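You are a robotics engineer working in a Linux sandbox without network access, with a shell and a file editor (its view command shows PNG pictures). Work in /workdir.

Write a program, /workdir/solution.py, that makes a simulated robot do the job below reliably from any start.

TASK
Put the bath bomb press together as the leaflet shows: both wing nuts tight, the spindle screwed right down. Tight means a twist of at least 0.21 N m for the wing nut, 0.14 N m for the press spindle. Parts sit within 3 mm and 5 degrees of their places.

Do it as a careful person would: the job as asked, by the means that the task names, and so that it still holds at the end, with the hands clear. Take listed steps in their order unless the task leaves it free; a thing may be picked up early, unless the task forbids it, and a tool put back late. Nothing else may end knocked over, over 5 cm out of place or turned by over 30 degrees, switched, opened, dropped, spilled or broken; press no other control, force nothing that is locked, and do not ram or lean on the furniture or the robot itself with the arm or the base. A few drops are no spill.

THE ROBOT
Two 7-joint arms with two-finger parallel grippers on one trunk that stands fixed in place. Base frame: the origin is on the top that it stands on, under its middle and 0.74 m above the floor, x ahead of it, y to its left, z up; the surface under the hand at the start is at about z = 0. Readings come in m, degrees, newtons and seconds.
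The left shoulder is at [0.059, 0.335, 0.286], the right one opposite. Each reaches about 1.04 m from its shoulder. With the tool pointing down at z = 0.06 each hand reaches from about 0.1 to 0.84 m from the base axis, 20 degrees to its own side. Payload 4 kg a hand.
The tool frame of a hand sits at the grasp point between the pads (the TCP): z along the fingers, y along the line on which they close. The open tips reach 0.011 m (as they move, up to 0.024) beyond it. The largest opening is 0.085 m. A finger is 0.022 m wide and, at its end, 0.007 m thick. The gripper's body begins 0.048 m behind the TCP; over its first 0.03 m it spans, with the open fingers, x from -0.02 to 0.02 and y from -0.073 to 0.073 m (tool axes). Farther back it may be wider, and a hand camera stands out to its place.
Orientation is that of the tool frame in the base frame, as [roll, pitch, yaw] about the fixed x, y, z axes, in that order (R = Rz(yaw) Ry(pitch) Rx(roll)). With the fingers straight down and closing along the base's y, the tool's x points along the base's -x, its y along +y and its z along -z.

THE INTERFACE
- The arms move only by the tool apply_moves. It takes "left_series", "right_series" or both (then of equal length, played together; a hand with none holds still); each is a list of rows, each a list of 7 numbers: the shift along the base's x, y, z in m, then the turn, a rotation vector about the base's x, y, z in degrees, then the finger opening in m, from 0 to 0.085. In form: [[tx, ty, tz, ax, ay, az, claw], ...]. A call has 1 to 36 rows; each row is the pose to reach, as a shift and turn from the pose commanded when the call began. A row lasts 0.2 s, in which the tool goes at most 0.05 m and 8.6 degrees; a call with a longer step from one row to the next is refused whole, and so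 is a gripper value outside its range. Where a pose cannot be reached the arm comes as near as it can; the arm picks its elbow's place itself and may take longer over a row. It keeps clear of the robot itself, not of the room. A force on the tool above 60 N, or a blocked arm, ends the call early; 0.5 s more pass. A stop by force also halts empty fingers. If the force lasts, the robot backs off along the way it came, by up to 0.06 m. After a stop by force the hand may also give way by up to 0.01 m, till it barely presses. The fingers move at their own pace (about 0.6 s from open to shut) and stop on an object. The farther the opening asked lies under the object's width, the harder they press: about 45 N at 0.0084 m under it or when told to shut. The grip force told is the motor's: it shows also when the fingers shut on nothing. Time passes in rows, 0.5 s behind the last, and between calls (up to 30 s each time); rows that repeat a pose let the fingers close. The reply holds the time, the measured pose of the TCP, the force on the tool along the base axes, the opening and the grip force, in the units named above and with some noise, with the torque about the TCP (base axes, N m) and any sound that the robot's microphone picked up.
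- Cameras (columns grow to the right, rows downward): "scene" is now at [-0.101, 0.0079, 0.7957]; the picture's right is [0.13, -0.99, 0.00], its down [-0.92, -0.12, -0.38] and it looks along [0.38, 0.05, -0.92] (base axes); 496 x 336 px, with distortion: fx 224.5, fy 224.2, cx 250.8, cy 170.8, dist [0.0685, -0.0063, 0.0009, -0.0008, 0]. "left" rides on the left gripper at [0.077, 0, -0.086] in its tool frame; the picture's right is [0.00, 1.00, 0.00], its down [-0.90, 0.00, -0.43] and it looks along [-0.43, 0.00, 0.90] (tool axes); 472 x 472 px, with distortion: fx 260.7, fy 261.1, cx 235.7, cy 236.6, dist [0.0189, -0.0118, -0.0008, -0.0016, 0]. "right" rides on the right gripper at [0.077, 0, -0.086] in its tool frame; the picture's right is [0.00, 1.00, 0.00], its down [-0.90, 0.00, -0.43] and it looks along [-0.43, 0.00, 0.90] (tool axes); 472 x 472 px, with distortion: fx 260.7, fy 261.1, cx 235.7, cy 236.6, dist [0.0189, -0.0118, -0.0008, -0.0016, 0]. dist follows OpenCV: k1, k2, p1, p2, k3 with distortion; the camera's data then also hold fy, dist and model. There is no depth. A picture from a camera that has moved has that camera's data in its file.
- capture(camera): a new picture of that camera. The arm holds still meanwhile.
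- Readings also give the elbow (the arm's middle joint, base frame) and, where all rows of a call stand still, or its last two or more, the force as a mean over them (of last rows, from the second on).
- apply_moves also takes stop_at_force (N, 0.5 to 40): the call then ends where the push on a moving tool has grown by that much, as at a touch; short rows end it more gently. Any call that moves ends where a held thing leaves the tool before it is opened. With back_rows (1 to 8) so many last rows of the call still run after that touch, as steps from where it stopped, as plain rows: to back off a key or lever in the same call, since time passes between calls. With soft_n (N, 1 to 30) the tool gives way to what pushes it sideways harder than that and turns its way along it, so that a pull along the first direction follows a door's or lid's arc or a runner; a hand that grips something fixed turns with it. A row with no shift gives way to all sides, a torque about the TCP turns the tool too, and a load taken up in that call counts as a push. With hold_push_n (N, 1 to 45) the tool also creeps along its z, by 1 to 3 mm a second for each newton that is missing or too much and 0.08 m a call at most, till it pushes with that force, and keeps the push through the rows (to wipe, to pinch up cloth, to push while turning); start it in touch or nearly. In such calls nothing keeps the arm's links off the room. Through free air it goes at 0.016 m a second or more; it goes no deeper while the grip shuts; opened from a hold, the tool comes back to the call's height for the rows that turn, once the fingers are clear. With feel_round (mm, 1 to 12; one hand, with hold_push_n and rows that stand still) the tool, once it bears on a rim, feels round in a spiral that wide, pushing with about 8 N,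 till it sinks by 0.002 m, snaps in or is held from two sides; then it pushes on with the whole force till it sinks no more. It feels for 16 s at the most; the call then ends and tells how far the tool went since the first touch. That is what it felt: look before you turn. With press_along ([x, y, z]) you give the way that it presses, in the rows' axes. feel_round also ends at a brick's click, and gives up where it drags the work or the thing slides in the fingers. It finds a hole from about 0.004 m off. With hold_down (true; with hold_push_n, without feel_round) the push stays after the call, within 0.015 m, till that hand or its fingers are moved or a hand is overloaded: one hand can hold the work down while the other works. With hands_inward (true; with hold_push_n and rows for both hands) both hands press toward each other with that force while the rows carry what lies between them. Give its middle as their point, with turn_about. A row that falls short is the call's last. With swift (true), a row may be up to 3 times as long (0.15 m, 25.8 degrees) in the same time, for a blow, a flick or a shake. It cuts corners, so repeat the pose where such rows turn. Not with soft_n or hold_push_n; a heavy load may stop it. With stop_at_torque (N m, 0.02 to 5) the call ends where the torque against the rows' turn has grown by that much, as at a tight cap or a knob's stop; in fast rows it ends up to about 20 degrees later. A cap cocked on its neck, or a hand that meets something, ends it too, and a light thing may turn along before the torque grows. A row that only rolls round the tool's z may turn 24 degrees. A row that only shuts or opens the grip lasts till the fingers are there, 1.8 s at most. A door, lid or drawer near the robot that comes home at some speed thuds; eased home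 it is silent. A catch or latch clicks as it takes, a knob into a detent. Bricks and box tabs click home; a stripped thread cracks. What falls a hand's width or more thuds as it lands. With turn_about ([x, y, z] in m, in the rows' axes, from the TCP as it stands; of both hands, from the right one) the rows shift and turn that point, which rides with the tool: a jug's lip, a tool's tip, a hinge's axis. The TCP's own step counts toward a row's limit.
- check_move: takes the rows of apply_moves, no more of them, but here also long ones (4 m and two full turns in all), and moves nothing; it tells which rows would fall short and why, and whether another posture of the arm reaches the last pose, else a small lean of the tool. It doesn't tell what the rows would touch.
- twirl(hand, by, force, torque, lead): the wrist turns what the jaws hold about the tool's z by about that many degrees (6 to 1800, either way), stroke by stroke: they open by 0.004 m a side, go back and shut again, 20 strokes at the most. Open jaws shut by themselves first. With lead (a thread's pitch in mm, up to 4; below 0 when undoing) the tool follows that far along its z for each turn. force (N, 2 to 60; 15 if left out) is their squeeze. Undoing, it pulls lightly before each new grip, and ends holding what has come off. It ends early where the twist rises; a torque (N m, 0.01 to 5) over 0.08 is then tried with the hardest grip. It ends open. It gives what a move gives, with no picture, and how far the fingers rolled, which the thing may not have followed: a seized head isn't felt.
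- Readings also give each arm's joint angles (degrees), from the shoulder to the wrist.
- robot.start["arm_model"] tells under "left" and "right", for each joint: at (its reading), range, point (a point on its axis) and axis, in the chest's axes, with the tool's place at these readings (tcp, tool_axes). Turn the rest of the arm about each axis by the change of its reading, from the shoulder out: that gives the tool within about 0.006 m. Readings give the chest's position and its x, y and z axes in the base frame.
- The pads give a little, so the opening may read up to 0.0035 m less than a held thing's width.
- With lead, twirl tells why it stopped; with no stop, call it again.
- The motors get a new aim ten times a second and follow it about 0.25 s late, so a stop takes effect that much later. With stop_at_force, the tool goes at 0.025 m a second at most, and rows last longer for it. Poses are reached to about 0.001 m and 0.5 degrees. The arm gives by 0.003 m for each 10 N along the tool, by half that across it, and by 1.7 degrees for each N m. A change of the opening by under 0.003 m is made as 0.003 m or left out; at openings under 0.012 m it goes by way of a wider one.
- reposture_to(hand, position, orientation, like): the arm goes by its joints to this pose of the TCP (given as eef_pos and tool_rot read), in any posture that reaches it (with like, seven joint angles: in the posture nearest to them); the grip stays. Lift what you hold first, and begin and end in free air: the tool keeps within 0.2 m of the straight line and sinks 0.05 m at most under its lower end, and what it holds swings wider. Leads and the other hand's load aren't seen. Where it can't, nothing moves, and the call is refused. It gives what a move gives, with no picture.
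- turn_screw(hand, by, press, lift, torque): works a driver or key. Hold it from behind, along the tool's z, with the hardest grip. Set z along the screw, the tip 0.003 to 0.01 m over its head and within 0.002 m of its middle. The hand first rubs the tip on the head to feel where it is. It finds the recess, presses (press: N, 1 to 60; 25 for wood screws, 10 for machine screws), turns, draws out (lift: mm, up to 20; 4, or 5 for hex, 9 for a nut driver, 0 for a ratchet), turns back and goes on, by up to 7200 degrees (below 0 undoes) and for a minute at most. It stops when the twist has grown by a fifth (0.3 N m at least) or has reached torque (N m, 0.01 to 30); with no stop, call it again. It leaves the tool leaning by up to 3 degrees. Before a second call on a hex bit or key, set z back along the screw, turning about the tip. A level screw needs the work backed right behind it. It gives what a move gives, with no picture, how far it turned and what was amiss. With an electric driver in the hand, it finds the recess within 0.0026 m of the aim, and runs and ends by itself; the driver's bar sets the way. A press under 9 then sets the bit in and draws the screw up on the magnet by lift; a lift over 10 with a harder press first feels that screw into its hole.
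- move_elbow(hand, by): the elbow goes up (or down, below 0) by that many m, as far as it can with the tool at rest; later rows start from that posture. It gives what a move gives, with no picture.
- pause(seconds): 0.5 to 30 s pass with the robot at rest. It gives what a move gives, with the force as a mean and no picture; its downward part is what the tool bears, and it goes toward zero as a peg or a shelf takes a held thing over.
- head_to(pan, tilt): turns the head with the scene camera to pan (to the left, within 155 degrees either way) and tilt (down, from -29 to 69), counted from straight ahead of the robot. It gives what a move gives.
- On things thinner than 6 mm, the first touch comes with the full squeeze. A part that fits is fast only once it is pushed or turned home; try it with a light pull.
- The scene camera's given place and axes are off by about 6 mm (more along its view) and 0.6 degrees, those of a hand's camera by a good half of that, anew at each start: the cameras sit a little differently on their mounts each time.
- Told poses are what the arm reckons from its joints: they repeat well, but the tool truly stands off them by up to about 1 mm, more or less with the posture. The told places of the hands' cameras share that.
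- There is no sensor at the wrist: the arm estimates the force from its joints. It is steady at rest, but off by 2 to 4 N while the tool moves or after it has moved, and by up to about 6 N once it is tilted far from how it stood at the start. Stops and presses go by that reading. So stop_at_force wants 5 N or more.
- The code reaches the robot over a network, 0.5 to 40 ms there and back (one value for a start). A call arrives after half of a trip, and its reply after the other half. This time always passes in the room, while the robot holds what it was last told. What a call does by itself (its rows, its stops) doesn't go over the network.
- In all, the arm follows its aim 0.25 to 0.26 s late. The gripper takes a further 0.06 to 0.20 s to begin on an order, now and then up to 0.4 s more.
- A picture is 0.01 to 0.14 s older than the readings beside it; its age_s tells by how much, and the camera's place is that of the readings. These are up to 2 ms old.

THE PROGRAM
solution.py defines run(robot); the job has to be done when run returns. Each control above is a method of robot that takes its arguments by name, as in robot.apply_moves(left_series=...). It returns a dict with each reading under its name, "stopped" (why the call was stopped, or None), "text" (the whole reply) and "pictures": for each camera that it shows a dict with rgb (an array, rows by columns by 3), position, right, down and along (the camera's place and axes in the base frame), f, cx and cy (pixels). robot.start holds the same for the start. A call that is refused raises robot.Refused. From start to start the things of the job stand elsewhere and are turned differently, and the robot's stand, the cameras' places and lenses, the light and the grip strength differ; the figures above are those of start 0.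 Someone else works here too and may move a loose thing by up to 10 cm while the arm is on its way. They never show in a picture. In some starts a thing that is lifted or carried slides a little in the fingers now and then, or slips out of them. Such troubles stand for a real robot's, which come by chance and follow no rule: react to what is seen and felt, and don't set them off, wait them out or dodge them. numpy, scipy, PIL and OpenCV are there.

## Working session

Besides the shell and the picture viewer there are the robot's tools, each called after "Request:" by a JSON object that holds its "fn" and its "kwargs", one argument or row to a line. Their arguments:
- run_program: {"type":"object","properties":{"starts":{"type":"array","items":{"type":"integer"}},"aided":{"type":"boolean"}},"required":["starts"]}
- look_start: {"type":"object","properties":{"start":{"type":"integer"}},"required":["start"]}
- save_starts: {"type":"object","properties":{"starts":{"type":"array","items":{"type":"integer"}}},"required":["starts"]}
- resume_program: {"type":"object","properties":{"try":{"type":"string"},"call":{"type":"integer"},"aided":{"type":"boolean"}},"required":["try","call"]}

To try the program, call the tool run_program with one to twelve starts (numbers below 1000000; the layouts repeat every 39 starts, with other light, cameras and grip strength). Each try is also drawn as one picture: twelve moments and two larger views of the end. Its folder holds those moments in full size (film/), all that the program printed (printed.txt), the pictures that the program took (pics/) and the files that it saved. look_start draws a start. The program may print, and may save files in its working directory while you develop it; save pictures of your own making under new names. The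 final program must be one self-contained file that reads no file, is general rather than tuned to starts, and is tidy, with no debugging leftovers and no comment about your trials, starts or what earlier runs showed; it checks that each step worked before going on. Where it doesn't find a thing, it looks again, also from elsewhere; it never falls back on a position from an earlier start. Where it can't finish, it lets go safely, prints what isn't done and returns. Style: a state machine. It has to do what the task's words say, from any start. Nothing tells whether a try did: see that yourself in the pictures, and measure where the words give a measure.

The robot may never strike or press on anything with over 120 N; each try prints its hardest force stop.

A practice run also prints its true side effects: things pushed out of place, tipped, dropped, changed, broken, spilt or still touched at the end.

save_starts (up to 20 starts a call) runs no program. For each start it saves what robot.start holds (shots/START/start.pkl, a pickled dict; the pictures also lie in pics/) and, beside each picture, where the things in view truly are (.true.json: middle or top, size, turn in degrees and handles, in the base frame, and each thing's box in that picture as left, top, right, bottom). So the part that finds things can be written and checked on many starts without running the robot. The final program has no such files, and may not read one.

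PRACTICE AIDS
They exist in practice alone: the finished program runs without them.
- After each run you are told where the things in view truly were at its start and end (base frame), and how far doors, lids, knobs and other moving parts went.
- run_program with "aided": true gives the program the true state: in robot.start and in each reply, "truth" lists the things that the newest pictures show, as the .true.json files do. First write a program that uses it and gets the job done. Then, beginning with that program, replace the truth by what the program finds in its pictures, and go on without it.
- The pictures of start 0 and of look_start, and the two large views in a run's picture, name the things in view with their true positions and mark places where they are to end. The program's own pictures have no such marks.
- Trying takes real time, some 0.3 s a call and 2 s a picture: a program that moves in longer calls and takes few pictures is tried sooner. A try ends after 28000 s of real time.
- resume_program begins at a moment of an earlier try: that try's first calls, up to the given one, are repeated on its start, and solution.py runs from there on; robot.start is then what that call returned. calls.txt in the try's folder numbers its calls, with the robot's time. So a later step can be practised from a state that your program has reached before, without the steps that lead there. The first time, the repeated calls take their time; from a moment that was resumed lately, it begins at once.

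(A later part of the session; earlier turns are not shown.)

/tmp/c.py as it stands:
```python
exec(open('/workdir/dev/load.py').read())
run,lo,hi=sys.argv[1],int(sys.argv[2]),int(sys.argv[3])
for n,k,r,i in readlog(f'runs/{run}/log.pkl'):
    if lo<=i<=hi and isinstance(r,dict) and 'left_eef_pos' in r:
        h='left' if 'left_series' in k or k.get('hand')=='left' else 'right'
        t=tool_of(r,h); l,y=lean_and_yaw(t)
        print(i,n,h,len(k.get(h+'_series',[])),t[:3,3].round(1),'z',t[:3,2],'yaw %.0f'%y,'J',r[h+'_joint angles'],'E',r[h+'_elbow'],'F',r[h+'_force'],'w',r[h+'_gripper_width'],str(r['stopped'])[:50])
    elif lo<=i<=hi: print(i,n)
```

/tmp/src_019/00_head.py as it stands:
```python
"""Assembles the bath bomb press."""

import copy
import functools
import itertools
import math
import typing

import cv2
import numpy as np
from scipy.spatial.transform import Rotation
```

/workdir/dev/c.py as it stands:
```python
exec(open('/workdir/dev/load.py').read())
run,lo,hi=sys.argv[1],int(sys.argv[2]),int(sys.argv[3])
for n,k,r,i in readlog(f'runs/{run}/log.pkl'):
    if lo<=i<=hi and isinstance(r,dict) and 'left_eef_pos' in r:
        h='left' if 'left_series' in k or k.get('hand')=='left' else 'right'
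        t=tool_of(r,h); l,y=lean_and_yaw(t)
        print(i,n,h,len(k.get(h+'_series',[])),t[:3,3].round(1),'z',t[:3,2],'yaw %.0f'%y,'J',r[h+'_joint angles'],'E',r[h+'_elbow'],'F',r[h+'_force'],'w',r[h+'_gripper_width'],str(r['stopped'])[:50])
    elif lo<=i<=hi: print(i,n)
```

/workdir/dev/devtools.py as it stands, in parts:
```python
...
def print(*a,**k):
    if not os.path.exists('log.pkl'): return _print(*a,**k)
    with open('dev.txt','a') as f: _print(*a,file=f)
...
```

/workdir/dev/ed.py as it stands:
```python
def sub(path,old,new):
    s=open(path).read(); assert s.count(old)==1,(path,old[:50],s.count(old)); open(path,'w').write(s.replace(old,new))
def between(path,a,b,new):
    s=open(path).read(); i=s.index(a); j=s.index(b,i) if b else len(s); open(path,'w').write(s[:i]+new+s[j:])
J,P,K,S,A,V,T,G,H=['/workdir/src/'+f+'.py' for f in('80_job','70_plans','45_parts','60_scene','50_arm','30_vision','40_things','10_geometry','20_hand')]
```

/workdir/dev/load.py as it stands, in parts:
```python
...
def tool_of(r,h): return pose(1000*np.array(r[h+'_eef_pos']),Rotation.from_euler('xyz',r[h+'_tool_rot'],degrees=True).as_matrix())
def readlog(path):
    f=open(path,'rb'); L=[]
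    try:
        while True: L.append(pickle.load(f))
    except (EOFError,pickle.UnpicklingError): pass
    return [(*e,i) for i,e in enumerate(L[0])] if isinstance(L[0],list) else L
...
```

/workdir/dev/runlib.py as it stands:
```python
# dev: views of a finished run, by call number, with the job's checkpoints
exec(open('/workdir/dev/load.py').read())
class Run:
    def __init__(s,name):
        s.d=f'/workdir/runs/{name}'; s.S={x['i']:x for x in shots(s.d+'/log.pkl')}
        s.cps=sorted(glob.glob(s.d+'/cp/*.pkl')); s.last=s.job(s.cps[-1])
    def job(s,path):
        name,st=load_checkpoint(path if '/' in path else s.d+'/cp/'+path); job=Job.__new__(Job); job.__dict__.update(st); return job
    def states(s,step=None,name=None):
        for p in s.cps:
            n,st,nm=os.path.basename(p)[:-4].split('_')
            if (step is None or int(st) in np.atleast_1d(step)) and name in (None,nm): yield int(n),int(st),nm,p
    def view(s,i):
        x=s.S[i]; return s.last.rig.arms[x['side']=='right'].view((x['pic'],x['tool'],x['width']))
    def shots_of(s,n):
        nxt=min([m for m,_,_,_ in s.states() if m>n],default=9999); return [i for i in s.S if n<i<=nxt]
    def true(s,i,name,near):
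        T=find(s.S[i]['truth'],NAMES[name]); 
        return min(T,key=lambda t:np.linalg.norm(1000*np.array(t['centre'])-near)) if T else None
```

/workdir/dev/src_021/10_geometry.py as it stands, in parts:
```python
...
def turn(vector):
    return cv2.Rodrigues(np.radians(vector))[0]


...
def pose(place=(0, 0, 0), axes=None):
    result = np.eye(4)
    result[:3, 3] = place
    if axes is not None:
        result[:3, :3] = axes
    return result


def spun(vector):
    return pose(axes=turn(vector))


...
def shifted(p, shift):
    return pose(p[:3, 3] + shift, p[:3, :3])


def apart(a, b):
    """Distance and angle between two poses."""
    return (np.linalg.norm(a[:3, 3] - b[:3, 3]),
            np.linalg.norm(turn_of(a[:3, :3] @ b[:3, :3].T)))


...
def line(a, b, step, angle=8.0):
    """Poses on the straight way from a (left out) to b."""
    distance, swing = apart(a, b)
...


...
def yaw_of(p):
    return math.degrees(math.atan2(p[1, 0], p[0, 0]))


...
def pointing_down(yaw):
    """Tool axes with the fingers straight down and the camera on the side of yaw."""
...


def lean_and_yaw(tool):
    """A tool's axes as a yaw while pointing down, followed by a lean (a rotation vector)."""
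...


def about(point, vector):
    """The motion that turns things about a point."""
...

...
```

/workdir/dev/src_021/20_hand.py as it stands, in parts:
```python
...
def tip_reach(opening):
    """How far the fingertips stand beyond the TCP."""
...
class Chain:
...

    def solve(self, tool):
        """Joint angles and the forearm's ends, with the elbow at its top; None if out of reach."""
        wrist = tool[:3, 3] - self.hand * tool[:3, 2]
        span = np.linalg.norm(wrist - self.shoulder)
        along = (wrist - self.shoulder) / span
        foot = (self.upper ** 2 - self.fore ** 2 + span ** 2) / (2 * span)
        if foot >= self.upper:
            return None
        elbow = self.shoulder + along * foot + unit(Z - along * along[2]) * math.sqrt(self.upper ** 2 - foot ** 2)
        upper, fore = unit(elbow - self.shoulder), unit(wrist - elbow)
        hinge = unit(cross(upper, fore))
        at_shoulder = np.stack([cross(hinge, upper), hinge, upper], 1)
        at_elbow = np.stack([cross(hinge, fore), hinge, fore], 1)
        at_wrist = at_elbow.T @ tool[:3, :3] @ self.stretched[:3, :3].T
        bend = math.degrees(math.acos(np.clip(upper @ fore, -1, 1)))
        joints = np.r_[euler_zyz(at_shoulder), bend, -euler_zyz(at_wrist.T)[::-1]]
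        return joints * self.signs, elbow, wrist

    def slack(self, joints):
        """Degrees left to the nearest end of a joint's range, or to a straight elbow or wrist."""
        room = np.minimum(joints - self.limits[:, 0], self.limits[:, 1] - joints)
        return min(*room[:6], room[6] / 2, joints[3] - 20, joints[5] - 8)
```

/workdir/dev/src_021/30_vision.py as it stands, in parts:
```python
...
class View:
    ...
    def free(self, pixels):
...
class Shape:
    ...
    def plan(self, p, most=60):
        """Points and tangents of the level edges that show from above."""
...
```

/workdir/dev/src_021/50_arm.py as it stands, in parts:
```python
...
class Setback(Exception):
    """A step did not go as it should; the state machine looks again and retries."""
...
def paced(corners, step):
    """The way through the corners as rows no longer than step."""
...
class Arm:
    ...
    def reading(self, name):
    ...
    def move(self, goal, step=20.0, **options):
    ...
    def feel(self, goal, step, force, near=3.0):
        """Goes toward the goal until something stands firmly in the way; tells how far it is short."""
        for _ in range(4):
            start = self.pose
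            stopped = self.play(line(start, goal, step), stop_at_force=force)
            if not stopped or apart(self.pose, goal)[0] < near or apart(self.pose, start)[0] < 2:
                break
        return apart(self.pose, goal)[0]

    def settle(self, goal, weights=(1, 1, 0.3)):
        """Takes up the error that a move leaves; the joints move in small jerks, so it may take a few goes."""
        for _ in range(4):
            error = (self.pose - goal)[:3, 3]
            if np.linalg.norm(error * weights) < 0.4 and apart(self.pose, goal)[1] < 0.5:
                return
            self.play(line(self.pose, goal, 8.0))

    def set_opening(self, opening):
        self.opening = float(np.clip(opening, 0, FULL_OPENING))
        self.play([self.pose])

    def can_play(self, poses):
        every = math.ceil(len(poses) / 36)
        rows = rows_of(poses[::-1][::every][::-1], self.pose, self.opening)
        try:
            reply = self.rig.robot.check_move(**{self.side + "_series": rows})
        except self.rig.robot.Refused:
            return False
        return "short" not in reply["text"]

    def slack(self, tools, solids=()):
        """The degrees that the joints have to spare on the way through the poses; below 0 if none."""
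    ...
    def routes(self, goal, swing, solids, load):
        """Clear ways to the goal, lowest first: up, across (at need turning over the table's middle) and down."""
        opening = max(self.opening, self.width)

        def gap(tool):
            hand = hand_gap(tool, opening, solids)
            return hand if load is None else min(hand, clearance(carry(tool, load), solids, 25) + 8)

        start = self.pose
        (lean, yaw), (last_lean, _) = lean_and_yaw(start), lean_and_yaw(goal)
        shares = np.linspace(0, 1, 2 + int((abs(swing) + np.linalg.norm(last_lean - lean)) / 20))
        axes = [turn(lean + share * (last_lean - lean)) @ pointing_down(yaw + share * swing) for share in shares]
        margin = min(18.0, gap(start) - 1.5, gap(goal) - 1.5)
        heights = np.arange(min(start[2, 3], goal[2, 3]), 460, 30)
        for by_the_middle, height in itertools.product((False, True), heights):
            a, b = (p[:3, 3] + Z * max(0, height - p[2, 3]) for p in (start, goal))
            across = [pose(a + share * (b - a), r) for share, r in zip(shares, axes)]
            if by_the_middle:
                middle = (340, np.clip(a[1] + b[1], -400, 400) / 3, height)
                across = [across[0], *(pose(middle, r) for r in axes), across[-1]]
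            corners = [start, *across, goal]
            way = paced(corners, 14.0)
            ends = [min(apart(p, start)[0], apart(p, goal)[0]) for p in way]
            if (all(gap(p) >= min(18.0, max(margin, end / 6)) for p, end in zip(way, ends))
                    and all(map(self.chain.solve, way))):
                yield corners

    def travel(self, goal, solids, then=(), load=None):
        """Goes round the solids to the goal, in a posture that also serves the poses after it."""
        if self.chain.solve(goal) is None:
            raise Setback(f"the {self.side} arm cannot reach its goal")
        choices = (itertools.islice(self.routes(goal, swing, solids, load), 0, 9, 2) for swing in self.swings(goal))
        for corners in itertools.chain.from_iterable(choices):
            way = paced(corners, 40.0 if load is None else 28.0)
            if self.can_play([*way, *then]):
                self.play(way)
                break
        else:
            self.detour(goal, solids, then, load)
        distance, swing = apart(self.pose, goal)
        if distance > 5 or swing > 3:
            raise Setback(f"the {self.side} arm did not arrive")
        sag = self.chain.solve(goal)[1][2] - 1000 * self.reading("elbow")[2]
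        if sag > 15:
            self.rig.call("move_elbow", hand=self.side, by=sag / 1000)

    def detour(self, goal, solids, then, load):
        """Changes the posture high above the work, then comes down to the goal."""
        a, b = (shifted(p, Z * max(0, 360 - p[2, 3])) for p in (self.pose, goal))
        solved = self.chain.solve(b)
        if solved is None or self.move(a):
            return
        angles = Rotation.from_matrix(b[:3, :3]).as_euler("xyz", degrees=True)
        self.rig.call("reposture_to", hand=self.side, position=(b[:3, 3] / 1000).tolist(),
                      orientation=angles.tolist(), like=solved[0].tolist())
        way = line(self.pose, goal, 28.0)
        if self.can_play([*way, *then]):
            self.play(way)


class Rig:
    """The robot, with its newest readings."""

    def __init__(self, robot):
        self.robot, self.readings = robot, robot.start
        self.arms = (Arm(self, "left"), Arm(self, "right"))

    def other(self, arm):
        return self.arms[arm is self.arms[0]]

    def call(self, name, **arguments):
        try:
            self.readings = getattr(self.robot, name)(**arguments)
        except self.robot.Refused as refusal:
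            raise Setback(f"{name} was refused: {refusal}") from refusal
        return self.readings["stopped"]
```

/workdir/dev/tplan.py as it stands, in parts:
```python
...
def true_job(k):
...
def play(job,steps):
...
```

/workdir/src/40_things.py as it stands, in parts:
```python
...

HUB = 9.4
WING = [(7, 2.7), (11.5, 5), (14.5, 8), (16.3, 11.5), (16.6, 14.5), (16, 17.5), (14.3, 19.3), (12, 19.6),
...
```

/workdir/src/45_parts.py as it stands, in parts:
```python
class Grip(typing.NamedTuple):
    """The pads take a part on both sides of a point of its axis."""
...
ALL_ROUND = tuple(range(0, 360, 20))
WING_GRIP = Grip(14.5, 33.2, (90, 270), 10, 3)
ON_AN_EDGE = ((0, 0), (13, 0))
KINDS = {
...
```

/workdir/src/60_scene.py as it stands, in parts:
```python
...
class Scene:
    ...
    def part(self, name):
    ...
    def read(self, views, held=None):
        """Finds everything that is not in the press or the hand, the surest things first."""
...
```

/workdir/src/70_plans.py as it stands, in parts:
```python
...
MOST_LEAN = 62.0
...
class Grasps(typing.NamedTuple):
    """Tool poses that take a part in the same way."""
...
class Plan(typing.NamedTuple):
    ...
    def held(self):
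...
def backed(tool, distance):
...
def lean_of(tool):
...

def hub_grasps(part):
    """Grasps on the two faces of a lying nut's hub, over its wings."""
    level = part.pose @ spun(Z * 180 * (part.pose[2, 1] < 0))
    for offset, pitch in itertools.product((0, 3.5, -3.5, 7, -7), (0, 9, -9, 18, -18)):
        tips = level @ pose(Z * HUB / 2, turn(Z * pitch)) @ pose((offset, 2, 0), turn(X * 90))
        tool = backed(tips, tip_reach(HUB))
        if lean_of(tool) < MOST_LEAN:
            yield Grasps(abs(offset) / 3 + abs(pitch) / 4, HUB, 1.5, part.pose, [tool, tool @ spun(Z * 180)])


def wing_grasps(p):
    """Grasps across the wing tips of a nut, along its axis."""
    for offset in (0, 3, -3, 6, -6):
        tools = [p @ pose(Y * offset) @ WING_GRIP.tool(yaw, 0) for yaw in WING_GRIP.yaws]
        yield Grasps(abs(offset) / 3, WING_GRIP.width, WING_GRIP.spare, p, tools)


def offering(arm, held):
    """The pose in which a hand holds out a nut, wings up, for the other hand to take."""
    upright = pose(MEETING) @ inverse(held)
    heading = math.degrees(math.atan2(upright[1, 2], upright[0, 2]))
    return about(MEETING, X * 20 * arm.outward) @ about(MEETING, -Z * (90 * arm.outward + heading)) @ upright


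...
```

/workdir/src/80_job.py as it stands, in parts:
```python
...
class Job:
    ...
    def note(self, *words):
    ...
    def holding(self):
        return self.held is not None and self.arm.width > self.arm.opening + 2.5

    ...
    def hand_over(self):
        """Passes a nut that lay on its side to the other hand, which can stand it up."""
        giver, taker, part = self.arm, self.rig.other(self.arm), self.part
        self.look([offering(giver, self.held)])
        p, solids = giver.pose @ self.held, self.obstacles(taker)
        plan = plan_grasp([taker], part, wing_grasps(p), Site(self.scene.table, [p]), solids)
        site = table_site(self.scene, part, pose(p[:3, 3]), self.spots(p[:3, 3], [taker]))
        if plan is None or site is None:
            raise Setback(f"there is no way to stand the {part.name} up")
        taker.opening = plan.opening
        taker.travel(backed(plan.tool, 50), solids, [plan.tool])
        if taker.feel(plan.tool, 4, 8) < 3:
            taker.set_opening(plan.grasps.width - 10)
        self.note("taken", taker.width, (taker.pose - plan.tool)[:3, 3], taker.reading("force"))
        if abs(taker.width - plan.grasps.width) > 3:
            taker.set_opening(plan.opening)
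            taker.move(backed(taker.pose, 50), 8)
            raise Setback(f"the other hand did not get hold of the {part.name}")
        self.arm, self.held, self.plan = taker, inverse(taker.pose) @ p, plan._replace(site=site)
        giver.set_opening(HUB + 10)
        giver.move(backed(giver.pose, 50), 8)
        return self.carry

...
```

```bash
cd /workdir && python3 dev/c.py 022_start2 624 651 | grep -v 'check_move\|capture' | cut -c1-150; cat > /tmp/a.py <<'E'
exec(open('/workdir/dev/runlib.py').read())
R=Run('022_start2'); j=R.job('0646_10_insert.pkl'); j0=R.job('0640_10_carry.pkl')
print(j0.scene.bar_board.pose[:3,3],yaw_of(j0.scene.bar_board.pose),j.scene.bar_board.pose[:3,3],yaw_of(j.scene.bar_board.pose))
for n,k,r,i in readlog('runs/022_start2/log.pkl'):
    if 624<=i<=646 and n=='apply_moves':
        t=tool_of(r,'right'); print(i,j.rig.arms[1].chain.solve(t)[0].round())
E
python3 /tmp/a.py; ls runs/022_start2/fits | grep block
```

```text
626 apply_moves left 23 [299.  540.4 330.2] z [ 0.  0. -1.] yaw 50 J [40.8, -1.7, 82.5, 102.5, 1.6, 77.5, -8.9] E [0.0631, 0.3419, 0.7069] F [1.6, -2.
628 apply_moves right 13 [ 453.4 -140.   105.3] z [ 0. -0. -1.] yaw -0 J [23.2, 31.9, -3.7, 104.8, 3.2, 43.4, -28.8] E [0.2659, -0.2471, 0.6429] F [0.
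631 apply_moves right 12 [ 453.3 -141.2  107. ] z [ 0.01  0.   -1.  ] yaw -90 J [40.1, 32.2, 21.2, 105.9, -15.9, 44.5, -100.2] E [0.2369, -0.1891, 0.6
634 apply_moves right 6 [ 449.6 -230.1   79.4] z [ 0.03  0.71 -0.71] yaw -93 J [-32.2, 45.7, -21.0, 115.9, -45.8, 42.0, -36.7] E [0.3101, -0.494, 0.58
636 apply_moves right 3 [ 449.4 -204.3   54.5] z [ 0.03  0.71 -0.71] yaw -93 J [-30.2, 49.7, -23.2, 117.1, -49.5, 35.9, -33.8] E [0.3329, -0.4951, 0.5
637 apply_moves right 8 [ 452.2 -178.2   28.1] z [ 0.04  0.71 -0.71] yaw -93 J [-28.6, 54.6, -26.3, 117.4, -53.7, 29.5, -29.9] E [0.357, -0.499, 0.532
638 apply_moves right 1 [ 452.2 -177.4   26.2] z [ 0.03  0.71 -0.71] yaw -93 J [-28.1, 54.7, -25.9, 117.2, -53.7, 29.5, -30.5] E [0.3589, -0.496, 0.53
639 apply_moves right 1 [ 451.9 -176.4   26.3] z [ 0.03  0.71 -0.71] yaw -93 J [-28.1, 54.7, -26.1, 117.3, -53.8, 29.4, -30.4] E [0.3589, -0.496, 0.53
640 apply_moves right 7 [ 451.6 -176.5   64.4] z [ 0.03  0.71 -0.71] yaw -93 J [-27.1, 48.3, -24.7, 117.8, -52.1, 34.1, -35.5] E [0.3352, -0.4779, 0.5
642 apply_moves right 14 [ 306.1 -165.5  150.7] z [ 0.59 -0.4  -0.71] yaw -34 J [70.0, 26.5, -9.3, 133.4, -124.4, -58.5, 20.7] E [0.129, -0.1569, 0.66
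645 apply_moves right 6 [ 310.4 -163.3  130. ] z [ 0.19 -0.68 -0.71] yaw -75 J [60.3, 38.2, -4.0, 110.5, -147.8, -71.7, 19.5] E [0.193, -0.107, 0.617]
647 apply_moves right 2 [ 309.9 -162.2  120.2] z [ 0.19 -0.68 -0.71] yaw -74 J [60.4, 39.4, -4.0, 110.8, -147.4, -70.4, 18.7] E [0.1961, -0.1007, 0.61
648 apply_moves right 1 [ 310.3 -163.7  119.8] z [ 0.19 -0.68 -0.71] yaw -74 J [60.0, 39.4, -4.1, 110.8, -147.5, -70.4, 19.2] E [0.1979, -0.102, 0.611
649 apply_moves right 1 [ 308.8 -163.   119. ] z [ 0.19 -0.68 -0.71] yaw -74 J [60.4, 39.5, -4.1, 111.0, -147.4, -70.2, 18.5] E [0.197, -0.1, 0.611] F
650 apply_moves right 1 [ 310.1 -162.5  119.7] z [ 0.19 -0.68 -0.7 ] yaw -74 J [60.2, 39.7, -4.1, 110.5, -147.5, -70.8, 19.0] E [0.198, -0.1001, 0.609
651 apply_moves right 1 [ 309.6 -164.   119.8] z [ 0.19 -0.68 -0.71] yaw -74 J [60.3, 39.5, -4.1, 110.9, -147.4, -70.4, 18.8] E [0.1971, -0.101, 0.611
[266.09 -89.89  -0.  ] -104.17172211186201 [266.09 -89.89  -0.  ] -104.17172211186201
626 [-41.   1.  -0. 101.  -0.  78.  -9.]
628 [ 26.  32.  -0. 105.   0.  43. -26.]
631 [  26.   31.   -0.  105.    0.   43. -115.]
634 [-17.  43.  -0. 116. -59.  53. -25.]
636 [-14.  46.   0. 118. -65.  50. -21.]
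637 [-10.  50.   0. 118. -72.  48. -15.]
638 [-10.  51.  -0. 118. -72.  47. -16.]
639 [-10.  50.  -0. 118. -72.  47. -16.]
640 [-10.  45.   0. 118. -68.  49. -23.]
642 [  77.   26.    0.  134.   54.   55. -156.]
645 [  63.   38.   -0.  111.   31.   71. -158.]
0646_block.jpg
```

```bash
cd /workdir && cat > /tmp/e.py <<'E'
exec(open('/workdir/dev/ed.py').read())
sub(H,'''    def solve(self, tool):''','''    def tool(self, joints):
        moves = [about(point, axis * angle) for point, axis, angle in zip(self.points, self.axes, joints)]
        return functools.reduce(np.matmul, [*moves, self.stretched])

    def solve(self, tool):''')
sub(H,'''        """Degrees left to the nearest end of a joint's range, or to a straight elbow or wrist."""''',
 '''        """Degrees left to the nearest end of a joint's range, to a straight elbow or to a wrist that flips over."""''')
sub(H,'joints[3] - 20, joints[5] - 8)','joints[3] - 20, 135 - abs(joints[4]), joints[5] - 8)')
between(A,'''        start = self.pose
        (lean, yaw), (last_lean''','''    def travel(''','''        start = self.pose
        (lean, yaw), (last_lean, _) = lean_and_yaw(start), lean_and_yaw(goal)
        shares = np.linspace(0, 1, 2 + int((abs(swing) + np.linalg.norm(last_lean - lean)) / 20))
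        axes = [pointing_down(yaw + share * swing) for share in shares]
        margin = min(18.0, gap(start) - 1.5, gap(goal) - 1.5)
        heights = np.arange(min(start[2, 3], goal[2, 3]), 460, 30)
        for style, height in itertools.product(("direct", "upright", "by the middle"), heights):
            a, b = (shifted(p, Z * max(0, height - p[2, 3])) for p in (start, goal))
            places = a[:3, 3] + np.outer(shares, (b - a)[:3, 3])
            if style == "by the middle":
                places[:] = (340, np.clip(a[1, 3] + b[1, 3], -400, 400) / 3, height)
            leans = (lean + np.outer(shares, last_lean - lean)) * (style == "direct")
            across = [pose(place, turn(slant) @ r) for place, slant, r in zip(places, leans, axes)]
            corners = [start, a, *across, b, goal]
            way = paced(corners, 14.0)
            ends = [min(apart(p, start)[0], apart(p, goal)[0]) for p in way]
            if self.keeps_posture(way) and all(gap(p) >= min(18.0, max(margin, end / 6)) for p, end in zip(way, ends)):
                yield corners

    def keeps_posture(self, way):
        """Whether the poses are in reach, and the wrist nowhere so straight that it might flip over."""
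        solved = list(map(self.chain.solve, way))
        if not all(solved):
            return False
        bends = [joints[5] for joints, _, _ in solved]
        return min(bends) > min(25, bends[0] - 4, bends[-1] - 4)

''')
sub(A,'''        """Clear ways to the goal, lowest first: up, across (at need turning over the table's middle) and down."""''',
'''        """Clear ways to the goal, lowest first: up, across and down."""''')
sub(A,'''            raise Setback(f"the {self.side} arm cannot reach its goal")
''','''            raise Setback(f"the {self.side} arm cannot reach its goal")
        if self.reading("joint angles")[5] < 0:
            self.unwind()
''')
between(A,'''    def detour(''','''

class Rig''','''    def rise(self):
        """Goes straight up, clear of all that is on the table; tells whether it got there."""
        self.move(shifted(self.pose, Z * max(0, 360 - self.pose[2, 3])))
        return self.pose[2, 3] > 330

    def reposture(self, joints):
        tool = self.chain.tool(joints)
        angles = Rotation.from_matrix(tool[:3, :3]).as_euler("xyz", degrees=True)
        self.rig.call("reposture_to", hand=self.side, position=(tool[:3, 3] / 1000).tolist(),
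                      orientation=angles.tolist(), like=list(map(float, joints)))

    def unwind(self):
        """Turns a wrist that has flipped over the right way round again, stretched out high over the table."""
        if self.rise():
            raised, now = (45 * self.outward, -15, 0, 125), self.reading("joint angles")
            for wrist in ((np.clip(now[4], -165, 165), -12, now[6]), (0, 12, 0), (0, 70, 0)):
                self.reposture((*raised, *wrist))

    def detour(self, goal, then):
        """Changes the posture high above the work, then comes down to the goal."""
        solved = self.chain.solve(shifted(goal, Z * max(0, 360 - goal[2, 3])))
        if solved and self.rise():
            self.reposture(solved[0])
            way = line(self.pose, goal, 28.0)
            if self.can_play([*way, *then]):
                self.play(way)
''')
sub(A,'self.detour(goal, solids, then, load)','self.detour(goal, then)')
# flat wing grip
between(P,'def hub_grasps(part):','def offering','''def hub_grasps(part):
    """Grasps on the two faces of a lying nut's hub, over its wings; best so that one wing is left free."""
    level = part.pose @ spun(Z * 180 * (part.pose[2, 1] < 0))
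    for offset, pitch in itertools.product((7, -7, 3.5, -3.5, 0), (0, 9, -9, 18, -18)):
        tips = level @ pose(Z * HUB / 2, turn(Z * pitch)) @ pose((offset, 2, 0), turn(X * 90))
        tool = backed(tips, tip_reach(HUB))
        if lean_of(tool) < MOST_LEAN:
            yield Grasps(12 * (abs(offset) < 7) + abs(pitch) / 4, HUB, 1.5, part.pose, [tool, tool @ spun(Z * 180)])


def wing_grasps(p):
    """Grasps on the two faces of one of a nut's wings."""
    for side, pitch, offset in itertools.product((0, 180), (0, 15, 30), (19, 20.5, 22)):
        tips = p @ spun(Z * side) @ about((12, 0, 12), Y * pitch) @ pose((offset, 0, 6), pointing_down(0))
        tool = backed(tips, tip_reach(WING_THICKNESS))
        yield Grasps(offset - 19 + pitch / 15, WING_THICKNESS, 3, p, [tool, tool @ spun(Z * 180)])


''')
sub(K,'''WING_GRIP = Grip(14.5, 33.2, (90, 270), 10, 3)
''','')
sub(T,'HUB = 9.4','HUB, WING_THICKNESS = 9.4, 2.6')
sub(J,'self.arm.width > self.arm.opening + 2.5','self.arm.width > self.arm.opening + min(2.5, self.plan.grasps.width / 3)')
sub(J,'if abs(taker.width - plan.grasps.width) > 3:','if not 1 < taker.width < plan.grasps.width + 2:')
sub(J,'''        taker.opening = plan.opening
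''','''        self.note("taking", plan.cost, plan.held[:3, 3], plan.opening)
        taker.opening = plan.opening
''')
E
python3 /tmp/e.py; cat > /tmp/a.py <<'E'
exec(open('/workdir/dev/tplan.py').read().split("if __name__")[0])
job=true_job(2)
for a in job.rig.arms:
    q=a.reading('joint angles'); print(apart(a.chain.tool(q),a.pose), a.chain.tool((45*a.outward,-15,0,125,0,12,0))[:3,3],a.chain.tool((45*a.outward,-15,0,125,0,70,0))[:3,2:].T)
E
python3 /tmp/a.py;  (for k in 0 1 2 3 17 21 34 38; do echo $k; done | xargs -P2 -n1 python3 /workdir/dev/tplan.py 2>&1 | sort -n | cut -c1-230)
```

```text
(np.float64(0.2884680456666919), np.float64(0.04580056271104022)) [376.51  11.65 420.76] [[  0.     0.    -1.  ]
 [190.91 197.25 275.29]]
(np.float64(0.6754264666542319), np.float64(0.09160187316336274)) [ 378.34 -646.53  420.67] [[  -0.      0.     -1.  ]
 [ 192.74 -460.94  275.18]]
                                                    ~~~~^^^^^^^^^^^^^^^^^^^^^^^
                                                    ~~~~^^^^^^^^^^^^^^^^^^^^^^^
                                                    ~~~~^^^^^^^^^^^^^^^^^^^^^^^
                                                    ~~~~^^^^^^^^^^^^^^^^^^^^^^^
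                                                    ~~~~^^^^^^^^^^^^^^^^^^^^^^^
                                                    ~~~~^^^^^^^^^^^^^^^^^^^^^^^
                                                    ~~~~^^^^^^^^^^^^^^^^^^^^^^^
                                      ~~~~^^^^^^^^^^^^^^^^^^^^^^^^^^^^^^^
                                      ~~~~^^^^^^^^^^^^^^^^^^^^^^^^^^^^^^^
                                      ~~~~^^^^^^^^^^^^^^^^^^^^^^^^^^^^^^^
                                      ~~~~^^^^^^^^^^^^^^^^^^^^^^^^^^^^^^^
                                      ~~~~^^^^^^^^^^^^^^^^^^^^^^^^^^^^^^^
                                      ~~~~^^^^^^^^^^^^^^^^^^^^^^^^^^^^^^^
                                      ~~~~^^^^^^^^^^^^^^^^^^^^^^^^^^^^^^^
    if p2 and site: place=site.places[next(berths(t,p2.held,33,site,sol))[1]]
    if p2 and site: place=site.places[next(berths(t,p2.held,33,site,sol))[1]]
    if p2 and site: place=site.places[next(berths(t,p2.held,33,site,sol))[1]]
    if p2 and site: place=site.places[next(berths(t,p2.held,33,site,sol))[1]]
    if p2 and site: place=site.places[next(berths(t,p2.held,33,site,sol))[1]]
    if p2 and site: place=site.places[next(berths(t,p2.held,33,site,sol))[1]]
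    if p2 and site: place=site.places[next(berths(t,p2.held,33,site,sol))[1]]
    job=true_job(k); t0=time.time(); _print(f'{k}:',play(job,range(len(STEPS))),f'{time.time()-t0:.0f}s',flush=True)
    job=true_job(k); t0=time.time(); _print(f'{k}:',play(job,range(len(STEPS))),f'{time.time()-t0:.0f}s',flush=True)
    job=true_job(k); t0=time.time(); _print(f'{k}:',play(job,range(len(STEPS))),f'{time.time()-t0:.0f}s',flush=True)
    job=true_job(k); t0=time.time(); _print(f'{k}:',play(job,range(len(STEPS))),f'{time.time()-t0:.0f}s',flush=True)
    job=true_job(k); t0=time.time(); _print(f'{k}:',play(job,range(len(STEPS))),f'{time.time()-t0:.0f}s',flush=True)
    job=true_job(k); t0=time.time(); _print(f'{k}:',play(job,range(len(STEPS))),f'{time.time()-t0:.0f}s',flush=True)
    job=true_job(k); t0=time.time(); _print(f'{k}:',play(job,range(len(STEPS))),f'{time.time()-t0:.0f}s',flush=True)
  File "/workdir/dev/tplan.py", line 47, in play
  File "/workdir/dev/tplan.py", line 47, in play
  File "/workdir/dev/tplan.py", line 47, in play
  File "/workdir/dev/tplan.py", line 47, in play
  File "/workdir/dev/tplan.py", line 47, in play
  File "/workdir/dev/tplan.py", line 47, in play
  File "/workdir/dev/tplan.py", line 47, in play
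  File "/workdir/dev/tplan.py", line 53, in <module>
  File "/workdir/dev/tplan.py", line 53, in <module>
  File "/workdir/dev/tplan.py", line 53, in <module>
  File "/workdir/dev/tplan.py", line 53, in <module>
  File "/workdir/dev/tplan.py", line 53, in <module>
  File "/workdir/dev/tplan.py", line 53, in <module>
  File "/workdir/dev/tplan.py", line 53, in <module>
StopIteration
StopIteration
StopIteration
StopIteration
StopIteration
StopIteration
StopIteration
Traceback (most recent call last):
Traceback (most recent call last):
Traceback (most recent call last):
Traceback (most recent call last):
Traceback (most recent call last):
Traceback (most recent call last):
Traceback (most recent call last):
1:  lowe:r15/w48/12>12tab wing:r5/w9/0>3tab H(sl17 gap82 NONE) wing:r3/w9/3>3tab H(sl17 gap82 NONE) wing:r3/w9/3>3tab H(sl17 gap82 NONE) wing:r3/w9/3>3tab H(sl17 gap82 NONE) wing:r3/w9/3>3tab H(sl17 gap82 NONE) wing:r20/w9/18>18ta
```

```bash
cd /workdir; wc -l src/*.py; cat src/00_head.py src/10_geometry.py src/20_hand.py
```

```text
    12 src/00_head.py
   206 src/10_geometry.py
    97 src/20_hand.py
   263 src/30_vision.py
    47 src/32_mount.py
    90 src/34_search.py
    88 src/40_things.py
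    77 src/45_parts.py
   252 src/50_arm.py
   212 src/60_scene.py
   361 src/70_plans.py
   496 src/80_job.py
  2201 total
"""Assembles the bath bomb press."""

import copy
import functools
import heapq
import itertools
import math
import typing

import cv2
import numpy as np
from scipy.spatial.transform import Rotation
# ---------------------------------------------------------------- geometry
# Lengths are in mm, angles in degrees; a pose is a 4 x 4 matrix.

X, Y, Z = np.eye(3)


def unit(v):
    return v / np.maximum(np.linalg.norm(v, axis=-1, keepdims=True), 1e-9)


def cross(a, b):
    return a[..., (1, 2, 0)] * b[..., (2, 0, 1)] - a[..., (2, 0, 1)] * b[..., (1, 2, 0)]


def turn(vector):
    return cv2.Rodrigues(np.radians(vector))[0]


def turn_of(matrix):
    return Rotation.from_matrix(matrix).as_rotvec(degrees=True)


def pose(place=(0, 0, 0), axes=None):
    result = np.eye(4)
    result[:3, 3] = place
    if axes is not None:
        result[:3, :3] = axes
    return result


def spun(vector):
    return pose(axes=turn(vector))


def inverse(p):
    return pose(-p[:3, :3].T @ p[:3, 3], p[:3, :3].T)


def carry(p, points):
    return np.asarray(points, float) @ p[:3, :3].T + p[:3, 3]


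def shifted(p, shift):
    return pose(p[:3, 3] + shift, p[:3, :3])


def apart(a, b):
    """Distance and angle between two poses."""
    return (np.linalg.norm(a[:3, 3] - b[:3, 3]),
            np.linalg.norm(turn_of(a[:3, :3] @ b[:3, :3].T)))


def between(a, b, share):
    return pose(a[:3, 3] + share * (b[:3, 3] - a[:3, 3]),
                turn(share * turn_of(b[:3, :3] @ a[:3, :3].T)) @ a[:3, :3])


def line(a, b, step, angle=8.0):
    """Poses on the straight way from a (left out) to b."""
    distance, swing = apart(a, b)
    count = max(1, math.ceil(max(distance / step, swing / angle)))
    return [between(a, b, k / count) for k in range(1, count + 1)]


def tilt_of(p):
    return math.degrees(math.acos(np.clip(p[2, 2], -1, 1)))


def yaw_of(p):
    return math.degrees(math.atan2(p[1, 0], p[0, 0]))


def wrap(angle, period=360.0):
    return (angle + period / 2) % period - period / 2


def swing_onto(a, b):
    """The least turn that takes direction a to direction b."""
    axis = cross(a, b)
    if np.linalg.norm(axis) < 1e-9 and a @ b < 0:
        return turn(180 * unit(cross(a, X if abs(a[0]) < 0.9 else Y)))
    return turn(unit(axis) * math.degrees(math.atan2(np.linalg.norm(axis), a @ b)))


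def pointing_down(yaw):
    """Tool axes with the fingers straight down and the camera on the side of yaw."""
    return turn(Z * yaw) @ np.diag([1.0, -1.0, -1.0])


def lean_and_yaw(tool):
    """A tool's axes as a yaw while pointing down, followed by a lean (a rotation vector)."""
    lean = swing_onto(-Z, tool[:3, 2])
    return turn_of(lean), yaw_of(lean.T @ tool[:3, :3])


def about(point, vector):
    """The motion that turns things about a point."""
    return pose(point) @ spun(vector) @ pose(-np.asarray(point))


class Solid:
    """A box, or a cylinder about its z (a tube if it has a bore)."""

    def __init__(self, frame, half, is_round=False, bore=0.0):
        self.frame, self.half = frame, np.asarray(half, float)
        self.is_round, self.bore = is_round, bore

    def at(self, p):
        return Solid(p @ self.frame, self.half, self.is_round, self.bore)

    def bounds(self):
        reach = np.abs(self.frame[:3, :3]) @ self.half
        return [*(self.frame[:3, 3] - reach).tolist(), *(self.frame[:3, 3] + reach).tolist()]

    def local(self, points):
        return (points - self.frame[:3, 3]) @ self.frame[:3, :3]

    def distance(self, points):
        x, y, z = np.abs(self.local(points)).T
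        if self.is_round:
            radius = np.hypot(x, y)
            gaps = [radius - self.half[0], self.bore - radius if self.bore else -1e3, z - self.half[2]]
        else:
            gaps = [x - self.half[0], y - self.half[1], z - self.half[2]]
        outside = np.sqrt(sum(np.maximum(gap, 0) ** 2 for gap in gaps))
        return outside + np.minimum(functools.reduce(np.maximum, gaps), 0)

    def hides(self, points, eye, slack=0.0):
        """Which of the points does the solid, shrunk by slack, hide from the eye?"""
        start = self.local(points)
        way = self.local(eye) - start
        way[np.abs(way) < 1e-9] = 1e-9
        half = np.maximum(self.half - slack, 0.01)
        flat = slice(2, 3) if self.is_round else slice(0, 3)
        ends = np.stack([(sign * half[flat] - start[:, flat]) / way[:, flat] for sign in (-1, 1)])
        enter, leave = np.maximum(ends.min(0).max(1), 0), np.minimum(ends.max(0).min(1), 1)
        if not self.is_round:
            return enter < leave
        a, b = (way[:, :2] ** 2).sum(1), (way[:, :2] * start[:, :2]).sum(1)

        def crossing(radius):
            root = np.sqrt(np.maximum(b * b - a * ((start[:, :2] ** 2).sum(1) - radius ** 2), 0))
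            return (-b - root) / a, (-b + root) / a

        first, last = crossing(half[0])
        enter, leave = np.maximum(enter, first), np.minimum(leave, last)
        if not self.bore:
            return enter < leave
        first, last = crossing(self.bore + slack)
        return (enter < leave) & ((enter < first) | (leave > last))

    def skin(self, spacing):
        """Points all over the surface."""
        def marks(h):
            return np.linspace(-h, h, max(2, math.ceil(2 * h / spacing) + 1))

        if self.is_round:
            radius, height = self.half[0], self.half[2]
            rings = [(radius, z) for z in marks(height)]
            rings += [(r, z) for r in np.arange(radius - spacing, self.bore, -spacing)
                      for z in (-height, height)]
            points = np.concatenate([circle(r, z, max(6, math.ceil(6.3 * r / spacing)))
                                     for r, z in rings])
        else:
            points = np.stack(np.meshgrid(*map(marks, self.half)), -1).reshape(-1, 3)
            points = points[(np.abs(points) >= self.half - 1e-6).any(1)]
        return carry(self.frame, points)


def circle(radius, z, count):
    angles = np.arange(count) * 2 * np.pi / count
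    return np.stack([radius * np.cos(angles), radius * np.sin(angles), np.full(count, z)], -1)


def box(xs, ys, zs):
    spans = np.array([xs, ys, zs], float)
    return Solid(pose(spans.mean(1)), np.abs(spans[:, 1] - spans[:, 0]) / 2)


def cylinder(radius, low, high, x=0.0, y=0.0, bore=0.0):
    return Solid(pose((x, y, (low + high) / 2)), (radius, radius, (high - low) / 2), True, bore)


def rod(a, b, radius):
    return Solid(pose((a + b) / 2, swing_onto(Z, unit(b - a))), (radius, radius, np.linalg.norm(b - a) / 2), True)


def clearance(points, solids, limit=40.0):
    """The least distance from the points to the solids, up to a limit."""
    low, high = points.min(0).tolist(), points.max(0).tolist()
    for solid in solids:
        x0, y0, z0, x1, y1, z1 = solid.bounds
        if max(x0 - high[0], y0 - high[1], z0 - high[2], low[0] - x1, low[1] - y1, low[2] - z1) < limit:
            limit = min(limit, float(solid.distance(points).min()))
    return limit


def height_over(points, floors):
    """How high the lowest of the points stands over the level boxes under it."""
    gaps = [math.inf]
    for floor in floors:
        local = floor.local(points)
        over = (np.abs(local[:, :2]) < floor.half[:2] - 2).all(1) & (local[:, 2] > -floor.half[2] - 2)
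        gaps.extend(local[over, 2] - floor.half[2])
    return min(gaps)
# ---------------------------------------------------------------- the robot's shape and reach

FULL_OPENING = 85.0


def tip_reach(opening):
    """How far the fingertips stand beyond the TCP."""
    return math.sqrt(57.0 ** 2 - (opening / 2 - 6) ** 2) - 32.8


def finger_solids(opening):
    inner, tip = opening / 2, tip_reach(opening)
    spans = [((-11, 11), (inner, inner + 7.5), (tip - 38, tip)),
             ((-9, 9), (inner + 7, inner + 14), (tip - 40, tip - 7)),
             ((-20, 20), (max(inner, 5), inner + 31), (tip - 55, tip - 37)),
             ((-20, 20), (8, 62 + opening / 7), (-92, tip - 52))]
    return [box(xs, side * np.array(ys), zs) for xs, ys, zs in spans for side in (-1, 1)]


BODY_SOLIDS = [box((-20, 20), (-22, 22), (-60, -48)), box((-30, 30), (-43, 43), (-102, -58)),
               cylinder(39, -150, -100), box((62, 99), (-15, 15), (-116, -79)), box((36, 66), (-8, 8), (-124, -100)),
               box((36, 80), (-48, 48), (-162, -133)), box((-59, -36), (-19, 19), (-119, -80)),
               cylinder(46, -350, -150)]


@functools.lru_cache(maxsize=None)
def hand_skin(opening):
    """Groups of points that stand for the hand in the tool frame, each with the mm to add to its gaps.

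    The pads, which are placed exactly, get a bonus; the wrist is given by its axis.
    """
    fingers = finger_solids(opening)
    return ((np.concatenate([s.skin(4.5) for s in fingers[:4]]), 3.1),
            (np.concatenate([s.skin(10) for s in fingers[4:] + BODY_SOLIDS[:2]]), 0.0),
            (np.concatenate([s.skin(12) for s in BODY_SOLIDS[2:-1]] + [circle(46, -150, 20)]), 0.0),
            (np.linspace((0, 0, -175), (0, 0, -325), 8), -46.0))


def hand_gap(tool, opening, solids, limit=25.0):
    """How near the hand comes to the solids, up to a limit."""
    for points, bonus in hand_skin(round(opening)):
        limit = clearance(carry(tool, points), solids, limit - bonus) + bonus
    return limit


def euler_zyz(r):
    """Angles about z, y and z, of the two sets the one whose last is nearer to 0."""
    first, last = math.atan2(r[1, 2], r[0, 2]), math.atan2(r[2, 1], -r[2, 0])
    angles = np.degrees([first, math.acos(np.clip(r[2, 2], -1, 1)), last])
    return angles if abs(angles[2]) <= 90 else wrap(angles * [1, -1, 1] + [180, 0, 180])


class Chain:
    """An arm's kinematics: three joints at the shoulder, an elbow, three at the wrist."""

    def __init__(self, model, chest):
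        self.points, self.axes = [], []
        moved = chest
        for point, axis, angle in zip(model["point"], model["axis"], model["at"]):
            point, axis = 1000 * np.array(point), unit(np.array(axis))
            self.points.append(carry(moved, point))
            self.axes.append(moved[:3, :3] @ axis)
            moved = moved @ pose(point) @ spun(-angle * axis) @ pose(-point)
        self.stretched = moved @ pose(1000 * np.array(model["tcp"]), np.array(model["tool_axes"]).T)
        self.limits = np.array(model["range"], float)
        self.signs = np.sign(np.sum(self.axes, axis=1))
        self.shoulder = np.array([*self.points[0][:2], self.points[1][2]])
        self.upper = self.points[3][2] - self.points[1][2]
        self.fore = self.points[5][2] - self.points[3][2]
        self.hand = self.stretched[2, 3] - self.points[5][2]

    def tool(self, joints):
        moves = [about(point, axis * angle) for point, axis, angle in zip(self.points, self.axes, joints)]
        return functools.reduce(np.matmul, [*moves, self.stretched])

    def solve(self, tool):
        """Joint angles and the forearm's ends, with the elbow at its top; None if out of reach."""
        wrist = tool[:3, 3] - self.hand * tool[:3, 2]
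        span = np.linalg.norm(wrist - self.shoulder)
        along = (wrist - self.shoulder) / span
        foot = (self.upper ** 2 - self.fore ** 2 + span ** 2) / (2 * span)
        if foot >= self.upper:
            return None
        elbow = self.shoulder + along * foot + unit(Z - along * along[2]) * math.sqrt(self.upper ** 2 - foot ** 2)
        upper, fore = unit(elbow - self.shoulder), unit(wrist - elbow)
        hinge = unit(cross(upper, fore))
        at_shoulder = np.stack([cross(hinge, upper), hinge, upper], 1)
        at_elbow = np.stack([cross(hinge, fore), hinge, fore], 1)
        at_wrist = at_elbow.T @ tool[:3, :3] @ self.stretched[:3, :3].T
        bend = math.degrees(math.acos(np.clip(upper @ fore, -1, 1)))
        joints = np.r_[euler_zyz(at_shoulder), bend, -euler_zyz(at_wrist.T)[::-1]]
        return joints * self.signs, elbow, wrist

    def slack(self, joints):
        """Degrees left to the nearest end of a joint's range, to a straight elbow or to a wrist that flips over."""
        room = np.minimum(joints - self.limits[:, 0], self.limits[:, 1] - joints)
        return min(*room[:6], room[6] / 2, joints[3] - 20, 135 - abs(joints[4]), joints[5] - 8)
```

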